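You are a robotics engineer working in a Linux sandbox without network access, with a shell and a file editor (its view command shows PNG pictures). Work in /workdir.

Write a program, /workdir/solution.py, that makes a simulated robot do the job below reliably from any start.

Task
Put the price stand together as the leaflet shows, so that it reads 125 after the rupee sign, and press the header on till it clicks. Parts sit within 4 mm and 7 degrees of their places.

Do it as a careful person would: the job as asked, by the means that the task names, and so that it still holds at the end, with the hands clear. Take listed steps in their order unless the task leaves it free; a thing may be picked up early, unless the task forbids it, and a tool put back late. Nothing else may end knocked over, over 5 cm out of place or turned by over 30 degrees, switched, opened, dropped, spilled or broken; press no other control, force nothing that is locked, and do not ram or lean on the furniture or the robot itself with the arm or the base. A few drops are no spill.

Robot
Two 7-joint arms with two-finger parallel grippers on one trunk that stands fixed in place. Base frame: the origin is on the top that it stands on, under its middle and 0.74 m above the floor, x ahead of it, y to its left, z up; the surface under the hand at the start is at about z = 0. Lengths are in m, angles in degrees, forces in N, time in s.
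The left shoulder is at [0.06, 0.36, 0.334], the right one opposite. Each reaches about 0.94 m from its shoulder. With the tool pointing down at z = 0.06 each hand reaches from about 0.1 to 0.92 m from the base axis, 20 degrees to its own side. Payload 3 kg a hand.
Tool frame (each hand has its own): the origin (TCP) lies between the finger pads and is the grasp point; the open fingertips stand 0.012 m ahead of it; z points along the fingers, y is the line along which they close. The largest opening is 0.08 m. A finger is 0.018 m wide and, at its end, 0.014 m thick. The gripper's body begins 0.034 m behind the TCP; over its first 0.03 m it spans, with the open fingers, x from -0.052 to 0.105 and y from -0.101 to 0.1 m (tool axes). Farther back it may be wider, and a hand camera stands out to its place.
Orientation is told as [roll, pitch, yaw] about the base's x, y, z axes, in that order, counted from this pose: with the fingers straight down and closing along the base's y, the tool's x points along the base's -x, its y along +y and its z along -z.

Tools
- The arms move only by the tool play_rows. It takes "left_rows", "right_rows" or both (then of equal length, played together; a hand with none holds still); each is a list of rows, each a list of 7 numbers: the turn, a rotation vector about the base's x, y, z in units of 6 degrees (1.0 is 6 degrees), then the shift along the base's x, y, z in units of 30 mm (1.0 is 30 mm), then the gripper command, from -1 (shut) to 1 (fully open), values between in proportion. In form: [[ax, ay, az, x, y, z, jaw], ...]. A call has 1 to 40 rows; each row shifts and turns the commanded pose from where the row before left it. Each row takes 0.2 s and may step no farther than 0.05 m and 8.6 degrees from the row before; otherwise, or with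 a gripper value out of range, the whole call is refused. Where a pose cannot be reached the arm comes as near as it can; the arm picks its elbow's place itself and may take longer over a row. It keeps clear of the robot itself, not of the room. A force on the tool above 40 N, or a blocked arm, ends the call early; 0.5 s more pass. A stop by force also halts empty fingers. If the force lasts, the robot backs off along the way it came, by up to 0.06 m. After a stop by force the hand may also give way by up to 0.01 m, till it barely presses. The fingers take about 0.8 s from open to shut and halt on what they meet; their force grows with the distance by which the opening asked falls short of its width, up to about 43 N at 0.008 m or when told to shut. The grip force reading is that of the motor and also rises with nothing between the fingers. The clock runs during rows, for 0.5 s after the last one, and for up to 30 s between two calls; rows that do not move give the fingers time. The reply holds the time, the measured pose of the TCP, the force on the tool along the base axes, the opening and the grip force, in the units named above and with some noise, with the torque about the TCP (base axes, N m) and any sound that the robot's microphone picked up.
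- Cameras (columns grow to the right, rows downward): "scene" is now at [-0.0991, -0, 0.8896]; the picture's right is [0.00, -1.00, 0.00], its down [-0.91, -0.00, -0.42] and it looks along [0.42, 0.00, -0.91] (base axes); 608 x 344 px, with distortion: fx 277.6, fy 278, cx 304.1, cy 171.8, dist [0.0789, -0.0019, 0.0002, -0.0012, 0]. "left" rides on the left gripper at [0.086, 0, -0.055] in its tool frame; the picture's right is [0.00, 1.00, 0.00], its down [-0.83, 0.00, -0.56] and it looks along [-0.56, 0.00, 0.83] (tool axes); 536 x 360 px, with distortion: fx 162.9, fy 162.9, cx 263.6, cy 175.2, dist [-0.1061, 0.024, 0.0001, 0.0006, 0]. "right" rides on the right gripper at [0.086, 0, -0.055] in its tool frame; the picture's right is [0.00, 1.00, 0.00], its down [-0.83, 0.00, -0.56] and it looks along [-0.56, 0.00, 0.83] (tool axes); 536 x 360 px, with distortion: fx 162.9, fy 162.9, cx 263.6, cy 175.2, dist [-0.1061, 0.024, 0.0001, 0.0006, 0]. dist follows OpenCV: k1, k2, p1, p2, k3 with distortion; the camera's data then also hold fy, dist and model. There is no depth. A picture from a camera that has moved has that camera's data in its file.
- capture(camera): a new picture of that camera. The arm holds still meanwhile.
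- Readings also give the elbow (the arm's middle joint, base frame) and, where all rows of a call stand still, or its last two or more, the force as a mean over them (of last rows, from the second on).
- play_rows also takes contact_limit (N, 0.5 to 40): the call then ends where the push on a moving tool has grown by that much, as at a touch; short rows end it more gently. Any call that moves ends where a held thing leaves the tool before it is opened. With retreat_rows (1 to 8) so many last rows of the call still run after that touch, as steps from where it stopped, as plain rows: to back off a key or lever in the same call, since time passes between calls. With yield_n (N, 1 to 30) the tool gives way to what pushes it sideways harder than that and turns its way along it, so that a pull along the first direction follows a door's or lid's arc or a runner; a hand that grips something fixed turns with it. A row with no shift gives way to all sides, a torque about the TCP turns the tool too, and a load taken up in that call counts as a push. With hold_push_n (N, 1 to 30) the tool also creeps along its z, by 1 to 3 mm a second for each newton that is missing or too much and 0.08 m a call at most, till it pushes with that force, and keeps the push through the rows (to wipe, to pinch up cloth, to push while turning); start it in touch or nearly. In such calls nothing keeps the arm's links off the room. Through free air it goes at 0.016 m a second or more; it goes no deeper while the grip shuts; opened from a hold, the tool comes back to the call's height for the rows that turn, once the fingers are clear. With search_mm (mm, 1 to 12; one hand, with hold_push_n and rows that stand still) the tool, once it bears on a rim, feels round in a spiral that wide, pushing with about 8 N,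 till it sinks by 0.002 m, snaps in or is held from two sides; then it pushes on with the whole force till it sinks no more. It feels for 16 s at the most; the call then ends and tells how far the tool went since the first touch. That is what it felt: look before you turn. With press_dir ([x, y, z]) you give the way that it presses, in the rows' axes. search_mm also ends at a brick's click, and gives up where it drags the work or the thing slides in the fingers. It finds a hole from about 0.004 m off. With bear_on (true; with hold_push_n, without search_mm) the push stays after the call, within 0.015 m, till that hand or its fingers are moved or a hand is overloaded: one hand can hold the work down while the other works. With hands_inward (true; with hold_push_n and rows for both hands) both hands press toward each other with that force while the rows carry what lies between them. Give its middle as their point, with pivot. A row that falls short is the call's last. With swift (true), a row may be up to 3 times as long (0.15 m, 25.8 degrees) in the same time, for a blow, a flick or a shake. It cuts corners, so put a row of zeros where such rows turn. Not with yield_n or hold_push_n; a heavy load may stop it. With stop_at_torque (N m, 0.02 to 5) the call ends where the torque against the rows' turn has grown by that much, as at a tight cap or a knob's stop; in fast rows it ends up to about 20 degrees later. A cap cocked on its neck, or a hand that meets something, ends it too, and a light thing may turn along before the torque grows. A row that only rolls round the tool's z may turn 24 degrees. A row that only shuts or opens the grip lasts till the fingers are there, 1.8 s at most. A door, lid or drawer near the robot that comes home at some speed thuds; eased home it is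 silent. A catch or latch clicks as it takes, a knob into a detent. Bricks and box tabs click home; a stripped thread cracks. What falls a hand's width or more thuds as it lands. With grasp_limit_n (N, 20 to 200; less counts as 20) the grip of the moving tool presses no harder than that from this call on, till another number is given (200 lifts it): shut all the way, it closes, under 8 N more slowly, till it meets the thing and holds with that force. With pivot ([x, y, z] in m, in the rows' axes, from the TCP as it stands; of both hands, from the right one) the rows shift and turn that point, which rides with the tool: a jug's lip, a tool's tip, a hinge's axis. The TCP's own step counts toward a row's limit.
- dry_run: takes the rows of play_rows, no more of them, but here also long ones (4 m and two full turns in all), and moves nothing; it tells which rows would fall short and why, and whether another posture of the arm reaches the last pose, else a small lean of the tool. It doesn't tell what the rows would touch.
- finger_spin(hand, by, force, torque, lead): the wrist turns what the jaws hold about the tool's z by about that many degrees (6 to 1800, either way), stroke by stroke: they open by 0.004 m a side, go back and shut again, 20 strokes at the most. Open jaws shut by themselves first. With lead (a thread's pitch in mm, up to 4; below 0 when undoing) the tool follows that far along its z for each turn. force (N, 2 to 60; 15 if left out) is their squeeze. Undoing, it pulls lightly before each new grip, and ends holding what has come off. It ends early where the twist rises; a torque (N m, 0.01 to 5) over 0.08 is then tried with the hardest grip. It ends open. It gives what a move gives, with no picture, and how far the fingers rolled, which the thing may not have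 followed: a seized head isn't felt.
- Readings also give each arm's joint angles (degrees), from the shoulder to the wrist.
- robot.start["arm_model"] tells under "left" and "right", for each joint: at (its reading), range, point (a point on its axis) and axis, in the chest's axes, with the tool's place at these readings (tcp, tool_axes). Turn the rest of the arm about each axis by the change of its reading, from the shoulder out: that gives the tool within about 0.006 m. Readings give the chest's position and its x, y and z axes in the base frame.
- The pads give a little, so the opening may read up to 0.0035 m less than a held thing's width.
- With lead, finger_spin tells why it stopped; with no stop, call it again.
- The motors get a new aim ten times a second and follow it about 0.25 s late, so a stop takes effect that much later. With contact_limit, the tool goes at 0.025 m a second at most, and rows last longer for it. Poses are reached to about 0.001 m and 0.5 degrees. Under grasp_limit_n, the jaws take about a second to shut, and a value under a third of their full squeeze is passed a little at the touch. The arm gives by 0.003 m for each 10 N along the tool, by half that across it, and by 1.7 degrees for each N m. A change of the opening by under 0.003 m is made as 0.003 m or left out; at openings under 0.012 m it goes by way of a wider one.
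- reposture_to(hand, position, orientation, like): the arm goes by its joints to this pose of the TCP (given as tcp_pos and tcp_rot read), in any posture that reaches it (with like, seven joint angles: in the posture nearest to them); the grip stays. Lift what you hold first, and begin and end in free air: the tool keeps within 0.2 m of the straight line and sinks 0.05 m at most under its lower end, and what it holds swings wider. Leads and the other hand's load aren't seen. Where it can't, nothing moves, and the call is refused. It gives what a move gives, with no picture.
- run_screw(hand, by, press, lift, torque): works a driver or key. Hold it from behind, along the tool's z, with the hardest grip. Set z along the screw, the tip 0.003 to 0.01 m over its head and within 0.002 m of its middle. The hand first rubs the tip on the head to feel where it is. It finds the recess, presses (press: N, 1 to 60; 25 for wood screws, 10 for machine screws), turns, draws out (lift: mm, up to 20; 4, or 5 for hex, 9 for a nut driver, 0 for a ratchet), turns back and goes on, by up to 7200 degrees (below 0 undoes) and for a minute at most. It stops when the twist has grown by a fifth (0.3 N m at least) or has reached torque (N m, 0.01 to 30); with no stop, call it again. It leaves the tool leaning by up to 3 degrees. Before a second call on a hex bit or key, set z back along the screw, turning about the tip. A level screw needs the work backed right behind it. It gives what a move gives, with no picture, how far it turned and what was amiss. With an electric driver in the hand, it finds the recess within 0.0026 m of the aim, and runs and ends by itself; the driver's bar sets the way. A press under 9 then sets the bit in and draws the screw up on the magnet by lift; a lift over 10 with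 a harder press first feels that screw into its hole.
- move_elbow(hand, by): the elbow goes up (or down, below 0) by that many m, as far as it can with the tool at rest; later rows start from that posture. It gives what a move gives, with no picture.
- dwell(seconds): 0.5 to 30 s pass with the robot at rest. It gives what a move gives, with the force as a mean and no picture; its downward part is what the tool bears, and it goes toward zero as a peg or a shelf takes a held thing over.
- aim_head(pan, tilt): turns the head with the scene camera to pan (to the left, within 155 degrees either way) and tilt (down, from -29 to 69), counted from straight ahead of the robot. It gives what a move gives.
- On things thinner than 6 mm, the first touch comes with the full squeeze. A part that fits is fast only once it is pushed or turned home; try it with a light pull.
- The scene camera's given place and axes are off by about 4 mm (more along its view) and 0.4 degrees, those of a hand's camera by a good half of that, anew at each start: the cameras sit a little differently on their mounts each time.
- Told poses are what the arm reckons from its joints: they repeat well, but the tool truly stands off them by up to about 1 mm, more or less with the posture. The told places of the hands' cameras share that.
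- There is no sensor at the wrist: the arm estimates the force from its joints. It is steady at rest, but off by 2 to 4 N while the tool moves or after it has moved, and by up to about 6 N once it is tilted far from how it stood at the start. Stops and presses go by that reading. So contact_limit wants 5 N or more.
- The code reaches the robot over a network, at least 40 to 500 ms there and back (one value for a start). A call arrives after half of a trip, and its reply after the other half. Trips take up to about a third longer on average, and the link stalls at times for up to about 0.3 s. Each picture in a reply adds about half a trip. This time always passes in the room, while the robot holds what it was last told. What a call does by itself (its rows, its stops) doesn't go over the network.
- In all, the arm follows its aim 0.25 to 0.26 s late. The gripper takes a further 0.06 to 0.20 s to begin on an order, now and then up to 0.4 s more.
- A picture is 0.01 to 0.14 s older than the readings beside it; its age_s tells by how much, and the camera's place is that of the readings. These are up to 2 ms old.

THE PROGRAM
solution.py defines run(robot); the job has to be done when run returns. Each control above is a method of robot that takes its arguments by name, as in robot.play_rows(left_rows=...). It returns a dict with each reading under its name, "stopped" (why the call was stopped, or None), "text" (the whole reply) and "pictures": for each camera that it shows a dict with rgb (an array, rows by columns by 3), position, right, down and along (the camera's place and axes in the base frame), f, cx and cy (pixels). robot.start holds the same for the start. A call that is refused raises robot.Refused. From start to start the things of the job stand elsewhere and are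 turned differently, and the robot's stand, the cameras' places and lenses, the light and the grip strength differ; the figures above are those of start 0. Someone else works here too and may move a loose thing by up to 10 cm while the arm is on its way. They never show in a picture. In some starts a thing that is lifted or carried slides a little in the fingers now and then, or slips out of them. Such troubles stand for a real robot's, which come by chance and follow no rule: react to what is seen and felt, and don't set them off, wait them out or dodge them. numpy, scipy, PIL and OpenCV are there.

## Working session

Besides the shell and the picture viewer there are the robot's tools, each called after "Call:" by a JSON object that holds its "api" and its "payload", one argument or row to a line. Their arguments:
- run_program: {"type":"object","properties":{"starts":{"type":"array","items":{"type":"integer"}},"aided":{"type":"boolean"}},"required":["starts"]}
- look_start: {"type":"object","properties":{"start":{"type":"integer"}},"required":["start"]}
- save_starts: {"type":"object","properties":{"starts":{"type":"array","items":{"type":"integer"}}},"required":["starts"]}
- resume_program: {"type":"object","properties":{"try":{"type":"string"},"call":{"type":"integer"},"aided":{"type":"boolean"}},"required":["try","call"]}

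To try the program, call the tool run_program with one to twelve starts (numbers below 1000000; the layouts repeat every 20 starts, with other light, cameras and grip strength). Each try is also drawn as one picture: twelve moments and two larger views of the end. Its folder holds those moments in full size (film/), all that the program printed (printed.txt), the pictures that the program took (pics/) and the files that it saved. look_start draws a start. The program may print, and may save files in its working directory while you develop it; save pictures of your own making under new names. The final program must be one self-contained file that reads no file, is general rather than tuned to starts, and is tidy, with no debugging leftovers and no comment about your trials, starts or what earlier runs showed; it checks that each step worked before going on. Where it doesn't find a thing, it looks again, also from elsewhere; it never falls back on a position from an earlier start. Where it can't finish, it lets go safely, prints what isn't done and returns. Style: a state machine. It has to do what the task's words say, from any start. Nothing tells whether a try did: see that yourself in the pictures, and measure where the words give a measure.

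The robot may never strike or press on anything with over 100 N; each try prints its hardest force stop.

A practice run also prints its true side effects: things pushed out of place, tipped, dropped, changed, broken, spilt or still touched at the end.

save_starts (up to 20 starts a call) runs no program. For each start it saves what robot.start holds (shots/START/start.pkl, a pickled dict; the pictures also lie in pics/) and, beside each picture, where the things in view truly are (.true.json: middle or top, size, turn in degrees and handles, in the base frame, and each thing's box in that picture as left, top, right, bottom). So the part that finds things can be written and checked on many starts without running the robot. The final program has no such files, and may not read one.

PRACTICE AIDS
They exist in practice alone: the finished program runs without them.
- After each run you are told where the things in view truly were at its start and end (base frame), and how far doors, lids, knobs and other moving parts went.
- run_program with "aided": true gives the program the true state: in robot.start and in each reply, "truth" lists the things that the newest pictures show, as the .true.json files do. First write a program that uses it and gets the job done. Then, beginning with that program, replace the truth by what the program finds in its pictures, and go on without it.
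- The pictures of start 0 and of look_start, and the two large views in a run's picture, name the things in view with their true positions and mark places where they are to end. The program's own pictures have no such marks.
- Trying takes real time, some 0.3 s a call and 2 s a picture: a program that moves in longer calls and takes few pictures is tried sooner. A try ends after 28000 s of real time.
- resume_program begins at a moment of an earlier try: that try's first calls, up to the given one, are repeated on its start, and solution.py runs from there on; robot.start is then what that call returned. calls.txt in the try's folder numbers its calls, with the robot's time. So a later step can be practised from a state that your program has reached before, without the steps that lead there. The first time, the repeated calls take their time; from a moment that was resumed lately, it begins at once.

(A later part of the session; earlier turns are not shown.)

Call:
{"api": "run_program", "payload": {
  "starts": [41,47,49,50,42,55,58,52],
  "aided": true
}}

```text
start 41: the program ran to its end; ended at 514 s after 449 calls; force stops 0; side effects: none; picture: runs/014_start41/film.png
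truly, at the start (base frame, m): price stand foot middle [0.28, 0.079, 0.023], turned 134.0 degrees; square stem middle [0.264, 0.323, 0.049], turned -85.0 degrees; price frame middle [0.396, 0.335, 0.057], turned -85.0 degrees; rupee sign tile middle [0.281, -0.16, 0.043], turned -93.0 degrees; figure one tile middle [0.347, -0.228, 0.065], turned -93.0 degrees; figure two tile middle [0.354, -0.1, 0.065], turned -93.0 degrees; figure five tile middle [0.284, -0.096, 0.043], turned -93.0 degrees; offer header middle [0.322, 0.328, 0.053], turned -85.0 degrees; figure three tile middle [0.351, -0.164, 0.065], turned -93.0 degrees; price stand leaflet middle [0.582, 0.102, 0.133], turned -91.0 degrees; tile holder middle [0.316, -0.162, 0.02], turned -93.0 degrees; figure seven tile middle [0.277, -0.224, 0.043], turned -93.0 degrees; parts holder middle [0.332, 0.329, 0.017], turned -85.0 degrees
truly, at the end (base frame, m): price stand foot middle [0.28, 0.079, 0.023], turned 134.0 degrees; square stem middle [0.28, 0.079, 0.057], turned -136.0 degrees; price frame middle [0.28, 0.079, 0.118], turned -136.0 degrees; rupee sign tile middle [0.332, 0.129, 0.142], turned -136.0 degrees; figure one tile middle [0.298, 0.096, 0.142], turned -136.0 degrees; figure two tile middle [0.263, 0.062, 0.142], turned -137.0 degrees; figure five tile middle [0.228, 0.029, 0.142], turned -137.0 degrees; offer header middle [0.28, 0.079, 0.192], turned -136.0 degrees; parts holder middle [0.332, 0.329, 0.017], turned -85.0 degrees; figure three tile middle [0.351, -0.164, 0.065], turned -93.0 degrees; price stand leaflet middle [0.582, 0.102, 0.133], turned -91.0 degrees; tile holder middle [0.316, -0.162, 0.02], turned -93.0 degrees
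The stand reads: rupee 1 2 5

start 47: the program ran to its end; ended at 389 s after 306 calls; force stops 0; side effects: none; picture: runs/014_start47/film.png
truly, at the start (base frame, m): price stand foot middle [0.314, 0.045, 0.023], turned -75.0 degrees; square stem middle [0.262, 0.305, 0.049], turned -90.0 degrees; price frame middle [0.395, 0.305, 0.057], turned -90.0 degrees; rupee sign tile middle [0.293, -0.161, 0.043], turned -89.0 degrees; figure one tile middle [0.364, -0.224, 0.065], turned -89.0 degrees; figure two tile middle [0.361, -0.096, 0.065], turned -89.0 degrees; figure five tile middle [0.291, -0.097, 0.043], turned -89.0 degrees; offer header middle [0.32, 0.305, 0.053], turned -90.0 degrees; figure three tile middle [0.363, -0.16, 0.065], turned -89.0 degrees; price stand leaflet middle [0.588, 0.018, 0.133], turned -83.0 degrees; parts holder middle [0.33, 0.305, 0.017], turned -90.0 degrees; tile holder middle [0.328, -0.16, 0.02], turned -89.0 degrees; figure seven tile middle [0.294, -0.225, 0.043], turned -89.0 degrees
truly, at the end (base frame, m): price stand foot middle [0.314, 0.045, 0.023], turned -75.0 degrees; square stem middle [0.314, 0.045, 0.057], turned -165.0 degrees; price frame middle [0.314, 0.045, 0.118], turned -75.0 degrees; rupee sign tile middle [0.295, 0.114, 0.142], turned -75.0 degrees; figure one tile middle [0.308, 0.068, 0.142], turned -75.0 degrees; figure two tile middle [0.32, 0.022, 0.142], turned -75.0 degrees; figure five tile middle [0.332, -0.025, 0.142], turned -75.0 degrees; offer header middle [0.314, 0.045, 0.192], turned -75.0 degrees; figure three tile middle [0.362, -0.16, 0.065], turned -89.0 degrees; tile holder middle [0.327, -0.16, 0.02], turned -89.0 degrees; figure seven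 tile middle [0.294, -0.225, 0.043], turned -89.0 degrees; price stand leaflet middle [0.588, 0.018, 0.133], turned -83.0 degrees; parts holder middle [0.329, 0.305, 0.017], turned -90.0 degrees
The stand reads: rupee 1 2 5

start 49: the program ran to its end; ended at 392 s after 367 calls; force stops 0; side effects: stand stem is still touched; picture: runs/014_start49/film.png
truly, at the start (base frame, m): price stand foot middle [0.263, 0.1, 0.023], turned 21.0 degrees; square stem middle [0.258, 0.354, 0.049], turned -94.0 degrees; price frame middle [0.39, 0.345, 0.057], turned -94.0 degrees; rupee sign tile middle [0.295, -0.108, 0.043], turned -86.0 degrees; figure one tile middle [0.369, -0.167, 0.065], turned -86.0 degrees; figure two tile middle [0.361, -0.039, 0.065], turned -86.0 degrees; figure five tile middle [0.291, -0.044, 0.043], turned -86.0 degrees; offer header middle [0.316, 0.35, 0.053], turned -94.0 degrees; price stand leaflet middle [0.583, 0.22, 0.133], turned -84.0 degrees; figure three tile middle [0.365, -0.103, 0.065], turned -86.0 degrees; tile holder middle [0.33, -0.105, 0.02], turned -86.0 degrees; figure seven tile middle [0.3, -0.172, 0.043], turned -86.0 degrees; parts holder middle [0.326, 0.349, 0.017], turned -94.0 degrees
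truly, at the end (base frame, m): price stand foot middle [0.263, 0.1, 0.023], turned 21.0 degrees; square stem middle [0.261, 0.101, 0.095], turned -69.0 degrees; price frame middle [0.39, 0.345, 0.057], turned -94.0 degrees; rupee sign tile middle [0.295, -0.108, 0.043], turned -86.0 degrees; figure one tile middle [0.369, -0.167, 0.065], turned -86.0 degrees; figure two tile middle [0.361, -0.039, 0.065], turned -86.0 degrees; figure five tile middle [0.291, -0.044, 0.043], turned -86.0 degrees; offer header middle [0.316, 0.35, 0.053], turned -94.0 degrees; figure three tile middle [0.365, -0.103, 0.065], turned -86.0 degrees; tile holder middle [0.33, -0.105, 0.02], turned -86.0 degrees; parts holder middle [0.326, 0.349, 0.017], turned -94.0 degrees; figure seven tile middle [0.3, -0.172, 0.043], turned -86.0 degrees; price stand leaflet middle [0.583, 0.22, 0.133], turned -84.0 degrees
Not done: stem, frame, rupee, 1, 2, 5, header - fitting the part did not succeed

start 50: the program ran to its end; ended at 788 s after 571 calls; force stops 0; side effects: none; picture: runs/014_start50/film.png
truly, at the start (base frame, m): price stand foot middle [0.361, 0.108, 0.023], turned -120.0 degrees; square stem middle [0.266, 0.417, 0.049], turned -102.0 degrees; price frame middle [0.396, 0.389, 0.057], turned -102.0 degrees; rupee sign tile middle [0.29, -0.106, 0.043], turned -92.0 degrees; figure one tile middle [0.358, -0.172, 0.065], turned -92.0 degrees; figure two tile middle [0.361, -0.044, 0.065], turned -92.0 degrees; figure five tile middle [0.291, -0.042, 0.043], turned -92.0 degrees; offer header middle [0.323, 0.405, 0.053], turned -102.0 degrees; price stand leaflet middle [0.58, 0.199, 0.133], turned -86.0 degrees; figure three tile middle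 [0.36, -0.108, 0.065], turned -92.0 degrees; parts holder middle [0.333, 0.403, 0.017], turned -102.0 degrees; tile holder middle [0.325, -0.107, 0.02], turned -92.0 degrees; figure seven tile middle [0.288, -0.17, 0.043], turned -92.0 degrees
truly, at the end (base frame, m): price stand foot middle [0.361, 0.108, 0.023], turned -120.0 degrees; square stem middle [0.361, 0.108, 0.057], turned -120.0 degrees; price frame middle [0.361, 0.108, 0.118], turned -120.0 degrees; rupee sign tile middle [0.396, 0.171, 0.142], turned -120.0 degrees; figure one tile middle [0.372, 0.129, 0.142], turned -120.0 degrees; figure two tile middle [0.348, 0.087, 0.142], turned -119.0 degrees; figure five tile middle [0.325, 0.046, 0.142], turned -119.0 degrees; offer header middle [0.361, 0.108, 0.192], turned -119.0 degrees; figure three tile middle [0.359, -0.108, 0.065], turned -92.0 degrees; price stand leaflet middle [0.58, 0.199, 0.133], turned -86.0 degrees; tile holder middle [0.324, -0.107, 0.02], turned -92.0 degrees; parts holder middle [0.35, 0.403, 0.017], turned -102.0 degrees; figure seven tile middle [0.288, -0.17, 0.043], turned -92.0 degrees
The stand reads: rupee 1 2 5

start 42: the program ran to its end; ended at 485 s after 399 calls; force stops 0; side effects: none; picture: runs/014_start42/film.png
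truly, at the start (base frame, m): price stand foot middle [0.226, 0.0, 0.023], turned 168.0 degrees; square stem middle [0.164, 0.261, 0.049], turned -93.0 degrees; price frame middle [0.296, 0.255, 0.057], turned -93.0 degrees; rupee sign tile middle [0.179, -0.209, 0.043], turned -91.0 degrees; figure one tile middle [0.248, -0.273, 0.065], turned -91.0 degrees; figure two tile middle [0.249, -0.145, 0.065], turned -91.0 degrees; figure five tile middle [0.179, -0.145, 0.043], turned -91.0 degrees; offer header middle [0.222, 0.258, 0.053], turned -93.0 degrees; price stand leaflet middle [0.473, -0.008, 0.133], turned -93.0 degrees; figure three tile middle [0.249, -0.209, 0.065], turned -91.0 degrees; parts holder middle [0.232, 0.258, 0.017], turned -93.0 degrees; tile holder middle [0.214, -0.209, 0.02], turned -91.0 degrees; figure seven tile middle [0.178, -0.273, 0.043], turned -91.0 degrees
truly, at the end (base frame, m): price stand foot middle [0.226, 0.0, 0.023], turned 168.0 degrees; square stem middle [0.226, 0.0, 0.057], turned -102.0 degrees; price frame middle [0.226, 0.001, 0.118], turned -102.0 degrees; rupee sign tile middle [0.24, 0.073, 0.14], turned -102.0 degrees; figure one tile middle [0.231, 0.025, 0.142], turned -102.0 degrees; figure two tile middle [0.221, -0.022, 0.143], turned -102.0 degrees; figure five tile middle [0.214, -0.145, 0.043], turned -91.0 degrees; figure three tile middle [0.284, -0.209, 0.065], turned -91.0 degrees; figure seven tile middle [0.212, -0.271, 0.043], turned -91.0 degrees; tile holder middle [0.249, -0.209, 0.02], turned -91.0 degrees; price stand leaflet middle [0.473, -0.008, 0.133], turned -93.0 degrees; rakhi packet middle [-0.085, -0.675, 0.009], turned -87.0 degrees
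Not done: 5, header - no arm can reach the next part

start 55: the program ran to its end; ended at 416 s after 371 calls; force stops 0; side effects: none; picture: runs/014_start55/film.png
truly, at the start (base frame, m): price stand foot middle [0.198, 0.027, 0.023], turned -49.0 degrees; square stem middle [0.159, 0.28, 0.049], turned -96.0 degrees; price frame middle [0.291, 0.266, 0.057], turned -96.0 degrees; rupee sign tile middle [0.182, -0.207, 0.043], turned -88.0 degrees; figure one tile middle [0.253, -0.269, 0.065], turned -88.0 degrees; figure two tile middle [0.25, -0.141, 0.065], turned -88.0 degrees; figure five tile middle [0.18, -0.143, 0.043], turned -88.0 degrees; offer header middle [0.216, 0.274, 0.053], turned -96.0 degrees; price stand leaflet middle [0.485, 0.057, 0.133], turned -97.0 degrees; figure three tile middle [0.252, -0.205, 0.065], turned -88.0 degrees; tile holder middle [0.217, -0.206, 0.02], turned -88.0 degrees; figure seven tile middle [0.183, -0.271, 0.043], turned -88.0 degrees
truly, at the end (base frame, m): price stand foot middle [0.198, 0.027, 0.023], turned -49.0 degrees; square stem middle [0.198, 0.027, 0.057], turned -139.0 degrees; price frame middle [0.198, 0.027, 0.118], turned -139.0 degrees; rupee sign tile middle [0.253, 0.073, 0.142], turned -139.0 degrees; figure one tile middle [0.216, 0.042, 0.142], turned -139.0 degrees; figure two tile middle [0.18, 0.01, 0.142], turned -139.0 degrees; figure five tile middle [0.143, -0.021, 0.142], turned -139.0 degrees; offer header middle [0.198, 0.027, 0.192], turned -139.0 degrees; parts holder middle [0.265, 0.272, 0.017], turned -96.0 degrees; figure three tile middle [0.251, -0.205, 0.065], turned -88.0 degrees; price stand leaflet middle [0.485, 0.057, 0.133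], turned -97.0 degrees; tile holder middle [0.216, -0.206, 0.02], turned -88.0 degrees; figure seven tile middle [0.183, -0.271, 0.043], turned -88.0 degrees
The stand reads: rupee 1 2 5

start 58: the program ran to its end; ended at 462 s after 396 calls; force stops 0; side effects: none; picture: runs/014_start58/film.png
truly, at the start (base frame, m): price stand foot middle [0.163, -0.038, 0.023], turned 76.0 degrees; square stem middle [0.162, 0.231, 0.049], turned -88.0 degrees; price frame middle [0.295, 0.236, 0.057], turned -88.0 degrees; rupee sign tile middle [0.177, -0.258, 0.043], turned -95.0 degrees; figure one tile middle [0.241, -0.328, 0.065], turned -95.0 degrees; figure two tile middle [0.252, -0.201, 0.065], turned -95.0 degrees; figure five tile middle [0.183, -0.195, 0.043], turned -95.0 degrees; offer header middle [0.22, 0.233, 0.053], turned -88.0 degrees; price stand leaflet middle [0.431, -0.125, 0.133], turned -91.0 degrees; parts holder middle [0.23, 0.234, 0.017], turned -88.0 degrees; figure three tile middle [0.247, -0.265, 0.065], turned -95.0 degrees; tile holder middle [0.212, -0.262, 0.02], turned -95.0 degrees
truly, at the end (base frame, m): price stand foot middle [0.163, -0.038, 0.023], turned 76.0 degrees; square stem middle [0.163, -0.038, 0.057], turned -104.0 degrees; price frame middle [0.164, -0.038, 0.118], turned -104.0 degrees; rupee sign tile middle [0.181, 0.031, 0.142], turned -104.0 degrees; figure one tile middle [0.17, -0.015, 0.142], turned -104.0 degrees; figure two tile middle [0.158, -0.062, 0.142], turned -104.0 degrees; figure five tile middle [0.146, -0.109, 0.142], turned -104.0 degrees; offer header middle [0.164, -0.038, 0.192], turned -104.0 degrees; figure three tile middle [0.266, -0.264, 0.065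], turned -95.0 degrees; price stand leaflet middle [0.431, -0.125, 0.133], turned -91.0 degrees; tile holder middle [0.231, -0.262, 0.02], turned -95.0 degrees; figure seven tile middle [0.189, -0.322, 0.043], turned -95.0 degrees; parts holder middle [0.23, 0.234, 0.017], turned -88.0 degrees
The stand reads: rupee 1 2 5

start 52: the program ran to its end; ended at 959 s after 769 calls; force stops 0; side effects: tile one is still touched; picture: runs/014_start52/film.png
truly, at the start (base frame, m): price stand foot middle [0.229, 0.008, 0.023], turned 51.0 degrees; square stem middle [0.21, 0.254, 0.049], turned -84.0 degrees; price frame middle [0.343, 0.267, 0.057], turned -84.0 degrees; rupee sign tile middle [0.245, -0.206, 0.043], turned -93.0 degrees; figure one tile middle [0.312, -0.273, 0.065], turned -93.0 degrees; figure two tile middle [0.318, -0.146, 0.065], turned -93.0 degrees; figure five tile middle [0.248, -0.142, 0.043], turned -93.0 degrees; offer header middle [0.268, 0.259, 0.053], turned -84.0 degrees; price stand leaflet middle [0.514, -0.014, 0.133], turned -90.0 degrees; figure three tile middle [0.315, -0.21, 0.065], turned -93.0 degrees; tile holder middle [0.28, -0.208, 0.02], turned -93.0 degrees; figure seven tile middle [0.242, -0.27, 0.043], turned -93.0 degrees; parts holder middle [0.278, 0.26, 0.017], turned -84.0 degrees
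truly, at the end (base frame, m): price stand foot middle [0.157, 0.069, 0.023], turned 59.0 degrees; square stem middle [0.157, 0.069, 0.057], turned -121.0 degrees; price frame middle [0.158, 0.071, 0.118], turned -121.0 degrees; rupee sign tile middle [0.196, 0.134, 0.14], turned -121.0 degrees; figure one tile middle [0.182, 0.088, 0.173], turned -121.0 degrees; figure two tile middle [0.318, -0.146, 0.065], turned -93.0 degrees; figure five tile middle [0.248, -0.142, 0.043], turned -93.0 degrees; offer header middle [0.268, 0.259, 0.053], turned -84.0 degrees; parts holder middle [0.278, 0.26, 0.017], turned -84.0 degrees; price stand leaflet middle [0.514, -0.014, 0.133], turned -90.0 degrees; figure three tile middle [0.315, -0.21, 0.065], turned -93.0 degrees; tile holder middle [0.28, -0.208, 0.02], turned -93.0 degrees; rakhi packet middle [-0.035, -0.675, 0.009], turned -87.0 degrees; figure seven tile middle [0.242, -0.27, 0.043], turned -93.0 degrees
Not done: 1, 2, 5, header - fitting the part did not succeed
```

```bash
cd /workdir; ls; ls dev; wc -l dev/p*.py; cat dev/build.sh dev/lg.sh; ls tries* runs* 2>/dev/null | head -40
```

```text
dev
pics
runs
shots
solution.py
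start0
base.py
build.sh
debug.py
dims.py
kin.py
lg.sh
mont.py
off.py
p1_geo.py
p2_arm.py
p3_model.py
p4_vision.py
p5_job.py
replay.py
sub.py
vis0.py
zoom.py
   81 dev/p1_geo.py
  143 dev/p2_arm.py
  138 dev/p3_model.py
  321 dev/p4_vision.py
  517 dev/p5_job.py
 1200 total
#!/bin/bash
cd /workdir; cat dev/p1_geo.py dev/p2_arm.py dev/p3_model.py dev/p4_vision.py dev/p5_job.py > solution.py
[ "$1" = debug ] && cat dev/debug.py >> solution.py
python -m py_compile solution.py && rm -rf __pycache__; wc -l solution.py
#!/bin/bash
# lg.sh RUN [grep pattern]
for d in /workdir/runs/*$1*; do echo "== $d"; sed '/Traceback/,$d' $d/log.txt | grep -E "${2:-.}" | sed 's/np.float64//; s/  */ /g' | cut -c1-${W:-210}; done
runs:
002_start0
003_start15
004_start15
004_start18
004_start2
005_start4
006_start4
007_start4
008_start18
008_start22
009_start20
009_start27
009_start29
009_start30
009_start31
009_start35
010_start21
011_start21
012_start21
013_start41
013_start42
013_start47
013_start49
013_start50
013_start52
013_start55
013_start58
014_start41
014_start42
014_start47
014_start49
014_start50
014_start52
014_start55
014_start58
```

```bash
cd /workdir; cat dev/p1_geo.py dev/p2_arm.py dev/p3_model.py
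```

```text
"""Put the price stand together: stem, frame, the tiles for "rupee 1 2 5", then the header.

The hand cameras find the foot and the two holders by colour. Box models of the parts are
then fitted to the edges in the pictures, the held part and its seat together, and the part
is fed in under a force limit. The state machine in Job checks every step.
"""
import itertools

import cv2
import numpy as np
from numpy.linalg import inv, norm
from scipy.optimize import linear_sum_assignment
from scipy.spatial.transform import Rotation

MM = 0.001
DEG = np.pi / 180


# ---------------------------------------------------------------- poses (4 x 4 matrices)

def pose(at=(0, 0, 0), yaw=0.0, pitch=0.0, roll=0.0):
    matrix = np.eye(4)
    matrix[:3, :3] = Rotation.from_euler("xyz", [roll, pitch, yaw], degrees=True).as_matrix()
    matrix[:3, 3] = at
    return matrix


FINGERS_DOWN = np.diag([-1.0, 1.0, -1.0, 1.0])


def hand_pose(at, yaw, lean=0.0):
    """Fingers down; a positive lean tips the hand toward the side of its camera."""
    return pose(at, yaw, -lean) @ FINGERS_DOWN


def nudge(change):
    """The pose for a shift and a rotation vector."""
    matrix = np.eye(4)
    matrix[:3, :3] = cv2.Rodrigues(np.asarray(change[3:], float))[0]
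    matrix[:3, 3] = change[:3]
    return matrix


def shifted(matrix, by):
    return pose(by) @ matrix


def raised(matrix, height):
    """The same pose, at this height at least."""
    return shifted(matrix, (0, 0, max(0.0, height - matrix[2, 3])))


def difference(start, goal):
    """Shift and rotation vector from one pose to another, in the base's axes."""
    turn = Rotation.from_matrix(goal[:3, :3] @ start[:3, :3].T).as_rotvec()
    return np.r_[goal[:3, 3] - start[:3, 3], turn]


def advanced(matrix, change):
    result = nudge(np.r_[0, 0, 0, change[3:]]) @ matrix
    result[:3, 3] = matrix[:3, 3] + change[:3]
    return result


def carry(matrix, points):
    return np.asarray(points) @ matrix[:3, :3].T + matrix[:3, 3]


def heading(matrix):
    return np.degrees(np.arctan2(matrix[1, 0], matrix[0, 0]))


def wrap(angle, period=360.0):
    return (angle + period / 2) % period - period / 2


def spread(x, y, z, roll, pitch, yaw):
    """Standard deviations of a pose, given in millimetres and degrees."""
    return np.array([x * MM, y * MM, z * MM, roll * DEG, pitch * DEG, yaw * DEG])


# ---------------------------------------------------------------- the arms

TRAVEL = 0.30       # height of the TCP between places
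MOUNT_SPREAD = spread(2.5, 2.5, 4.0, 0.3, 0.3, 0.3)


class Trouble(Exception):
    """The job cannot go on."""


class Bumped(Exception):
    """The arm was stopped where nothing should have been in its way."""


class Slipped(Exception):
    """The part has left the fingers."""


def camera_pose(picture):
    matrix = pose(picture["position"])
    axes = np.array([picture["right"], picture["down"], picture["along"]]).T
    matrix[:3, :3] = Rotation.from_matrix(axes).as_matrix()
    return matrix


class Arm:
    """One arm with its gripper and its camera."""

    def __init__(self, robot, side):
        self.robot, self.side = robot, side
        self.sign = 1 if side == "left" else -1
        self.shoulder = np.add(robot.start["chest position"], robot.start["arm_model"][side]["point"][1])
        self.sounds = []
        self.note(robot.start)
        self.jaw = 1.0
        self.parked = self.laden = False
        self.told_mount = inv(self.pose) @ camera_pose(robot.start["pictures"][side])
        self.mount_error = np.zeros(6)
        self.mount_doubt = np.diag(MOUNT_SPREAD ** 2)

    def note(self, reply):
        roll, pitch, yaw = reply[self.side + "_tcp_rot"]
        self.pose = pose(reply[self.side + "_tcp_pos"], yaw, pitch, roll) @ FINGERS_DOWN
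        self.width = reply[self.side + "_width"]
        self.force = np.array(reply[self.side + "_contact_force"])
        self.stopped = reply["stopped"]
        self.sounds += [line for line in reply["text"].splitlines() if line.startswith("heard")]

    def row(self, change):
        return [float(v) for v in np.r_[change[3:] / (6 * DEG), change[:3] / 0.03, self.jaw]]

    def rows_through(self, goals, step, turn):
        """Rows along straight lines through these poses, no longer than step and turn."""
        rows, start = [], self.pose
        for goal in goals:
            change = difference(start, goal)
            count = int(np.ceil(max(norm(change[:3]) / step, norm(change[3:]) / (turn * DEG), 1e-3)))
            rows += [self.row(change / count)] * count
            start = goal
        return rows

    def play(self, rows, **options):
        """False if the arm was stopped."""
        for first in range(0, len(rows), 40):
            self.note(self.robot.play_rows(**{self.side + "_rows": rows[first:first + 40]}, **options))
            if self.laden and (self.width < 0.002 or "left the tool" in str(self.stopped)):
                raise Slipped()
            if self.stopped:
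                return False
        return True

    def move(self, *goals, step=0.035, turn=7.0, **options):
        """Go through these poses. False if the arm was stopped."""
        return self.play(self.rows_through(goals, step, turn), **options)

    def go(self, *goals, **options):
        """Go through free air."""
        if not self.move(*goals, **options):
            raise Bumped(self.stopped)

    def can_follow(self, *goals):
        rows = self.rows_through(goals, 0.05, 15.0)
        if len(rows) > 40:
            rows = self.rows_through(goals, 0.15, 40.0)
        try:
            return "every row is in reach" in self.robot.dry_run(**{self.side + "_rows": rows})["text"]
        except self.robot.Refused:
            return False

    def set_opening(self, width):
        self.jaw = float(np.clip(width / 0.04 - 1, -1, 1))

    def grip(self, width):
        self.set_opening(width)
        self.play([self.row(np.zeros(6))])

    def bearing(self, at):
        return np.degrees(np.arctan2(at[1] - self.shoulder[1], at[0] - self.shoulder[0]))

    def wrist_turn(self, tool):
        """About where the last joint stands with the elbow up."""
        return self.sign * wrap(heading(tool @ FINGERS_DOWN) - self.bearing(tool[:3, 3]))

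    def strain(self, tool):
        """0 for a pose in the middle of the arm's range, 1 and more where it cannot be held."""
        flange = tool[:3, 3] - 0.207 * tool[:3, 2] - self.shoulder
        outward = flange - tool[:3, 2] * (flange @ tool[:3, 2])
        stretch = norm(flange - 0.088 * outward / norm(outward))
        return max(abs(stretch - 0.468) / 0.235, abs(self.wrist_turn(tool) + 20) / 130)

    def swing(self, bearing, radius, height):
        """Turn the whole arm about its shoulder, with the elbow up."""
        at = self.shoulder + radius * np.array([np.cos(bearing * DEG), np.sin(bearing * DEG), 0])
        at[2] = height
        like = [-self.sign * bearing, -36 + 230 * (radius - 0.36), 0, 140, 0, 65, 0]
        self.note(self.robot.reposture_to(hand=self.side, position=[float(v) for v in at],
                                          orientation=[0.0, 0.0, float(bearing)], like=[float(v) for v in like]))
        if self.stopped:
            raise Bumped(self.stopped)

    def draw_in(self):
        """Up and toward the shoulder, away from whatever stands behind the work."""
        outward = self.pose[:3, 3] - self.shoulder
        outward[2] = 0
        high = shifted(raised(self.pose, 0.38), -0.02 * outward / norm(outward))
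        near = shifted(high, -(norm(outward) - 0.40) * outward / norm(outward))
        self.go(high, near)

    def park(self):
        if not self.parked:
            self.draw_in()
            for bearing, radius, height in ((0, 0.36, 0.38), (65, 0.36, 0.38), (134, 0.46, 0.33)):
                self.swing(self.sign * bearing, radius, height)
            self.parked = True

    def unpark(self):
        """Bring the hand over the work."""
        for bearing in (65, 0) if self.parked else ():
            self.swing(self.sign * bearing, 0.36, 0.38)
        self.swing(-self.sign * 55, 0.42, 0.36)
        self.parked = False


# ---------------------------------------------------------------- the things, as boxes
# A thing's origin is the middle of its underside; its front faces -x. Boxes are in
# millimetres: (x from, x to, y from, y to, z from, z to).

ON_TABLE = spread(15, 15, 1.0, 0.15, 0.15, 5.0)
IN_HOLDER = spread(0.5, 0.5, 0.2, 0.15, 0.4, 0.7)
IN_SOCKET = spread(0.6, 0.6, 0.4, 0.7, 0.7, 3.0)
IN_POCKET = spread(0.6, 0.6, 0.4, 0.3, 1.0, 1.0)
IN_FINGERS = spread(0.3, 0.7, 0.7, 0.4, 0.3, 0.3)
SLID_IN_FINGERS = spread(0.3, 3.0, 3.0, 4.0, 0.3, 0.3)


def block(depth, width, bottom, top):
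    return [(-depth / 2, depth / 2, -width / 2, width / 2, bottom, top)]


def mirrored(*boxes):
    return list(boxes) + [(a, b, -d, -c, e, f) for a, b, c, d, e, f in boxes]


def socket(outer, bottom, top):
    far, near = outer / 2, 10.8
    return ([(-far, -near, -far, far, bottom, top), (near, far, -far, far, bottom, top)]
            + mirrored((-near, near, near, far, bottom, top)))


class Body:
    """A rigid thing. Its pose is its seat in a parent (a body, an arm or the table) and a fitted error."""

    def __init__(self, name, **boxes_by_colour):
        self.name = name
        self.colours = [colour for colour, boxes in boxes_by_colour.items() for _ in boxes]
        self.boxes = np.vstack(list(boxes_by_colour.values())).reshape(-1, 3, 2) * MM
        self.height = self.boxes[:, 2, 1].max()
        self.put(None, None, ON_TABLE)

    def put(self, parent, seat, play, pivot=(0, 0, 0)):
        self.parent, self.seat, self.play = parent, seat, play
        self.pivot = pose(pivot)
        self.error = np.zeros(6)

    def chain(self):
        """This body and those that carry it."""
        return [self] + (self.parent.chain() if isinstance(self.parent, Body) else [])

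    def known(self):
        return all(body.seat is not None for body in self.chain())

    def held(self):
        return isinstance(self.parent, Arm)

    def in_parent(self):
        return self.seat @ self.pivot @ nudge(self.error) @ inv(self.pivot)

    def pose(self, tool=None):
        if self.held():
            return (self.parent.pose if tool is None else tool) @ self.in_parent()
        return self.in_parent() if self.parent is None else self.parent.pose() @ self.in_parent()


def make_foot():
    return Body("foot", dark=block(124.8, 124.8, 0, 12) + socket(33.2, 12, 46))


def make_stem():
    return Body("stem", metal=block(19.6, 19.6, 0, 85))


def make_frame():
    plates = [(3.3, 6.8, -99, 99, 20.8, 78), (-6.8, 3.3, -99, 99, 20.8, 28), (-6.8, -3.3, -99, 99, 28, 33)]
    walls = block(6.6, 2.8, 28, 78) + mirrored((-3.3, 3.3, 47.1, 49.9, 28, 78), (-3.3, 3.3, 95.6, 99, 28, 78))
    lips = [(-6.8, -3.3, -5.3, 5.3, 33, 78)] + mirrored((-6.8, -3.3, 43.2, 53.8, 33, 78),
                                                         (-6.8, -3.3, 91.6, 99, 33, 78))
    return Body("frame", red=plates + walls + lips + socket(29.6, 0, 20))


def make_header():
    return Body("header", red=block(13.8, 197.6, 0, 25.3), yellow=block(3.8, 169.7, 25.3, 69.9))


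def make_tile(name):
    return Body(name, white=block(4.9, 43.6, 0, 70))


def make_board():
    return Body("parts holder", wood=block(190.4, 220.4, 0, 18))


def make_rack():
    return Body("tile holder", wood=[(-70, 0, -100, 100, 0, 17), (0, 70, -100, 100, 0, 39)])


def make_fingers(opening):
    inner = opening / 2 / MM
    return Body("fingers", robot=mirrored((-10, 10, inner - 0.5, inner + 15.5, -13, 12),
                                          (-11, 11, inner, inner + 22, -40, -6),
                                          (-12, 12, inner, inner + 28, -40, -14)))


HAND = Body("hand", robot=[(-33, 33, -101, 101, -130, -34), (-52, 105, -30, 30, -100, -34)])
MAST = Body("mast", robot=block(110, 110, 0, 60) + block(90, 70, 60, 140) + block(50, 50, 140, 900))

BOARD_SEATS = {"stem": (-0.0683, 0, 0.006), "header": (-0.010, 0, 0.018), "frame": (0.065, 0, 0.018)}
RACK_SEATS = [(x, y, z) for x, z in ((-0.035, 0.008), (0.035, 0.030)) for y in (0.064, 0.0, -0.064)]
POCKETS = {"rupee": 0.0728, "1": 0.02425, "2": -0.02425, "5": -0.0728}


def cast(origin, rays, solids):
    """What the rays meet first among (pose, boxes) solids: ray length, running box number, face normal."""
    nearest, number, normal = np.full(len(rays), np.inf), np.full(len(rays), -1), np.zeros((len(rays), 3))
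    each, first = np.arange(len(rays)), 0
    for place, boxes in solids:
        local = rays @ place[:3, :3] + 1e-12
        cuts = (boxes - carry(inv(place), origin)[:, None])[None] / local[:, None, :, None]
        enters, leaves = np.minimum(cuts[..., 0], cuts[..., 1]), np.maximum(cuts[..., 0], cuts[..., 1])
        length = enters.max(2)
        length[(length > leaves.min(2)) | (length <= 0)] = np.inf
        box = length.argmin(1)
        axis = enters[each, box].argmax(1)
        closer = length[each, box] < nearest
        nearest[closer] = length[each, box][closer]
        number[closer] = first + box[closer]
        normal[closer] = (-np.sign(local[each, axis])[:, None] * place[:3, :3].T[axis])[closer]
        first += len(boxes)
    return nearest, number, normal


def gap(body, place, other, other_place):
    """The widest slab that parts two bodies along one of their axes; below 0 where they meet."""
    axes = np.vstack([place[:3, :3].T, other_place[:3, :3].T])
    spans = []
    for thing, where in ((body, place), (other, other_place)):
        half = np.diff(thing.boxes, axis=2)[..., 0] / 2
        spans.append((carry(where, thing.boxes.mean(2)) @ axes.T, half @ np.abs(axes @ where[:3, :3]).T))
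    (middle, reach), (other_middle, other_reach) = spans
    return (np.abs(middle[:, None] - other_middle) - reach[:, None] - other_reach).max(2).min()
```

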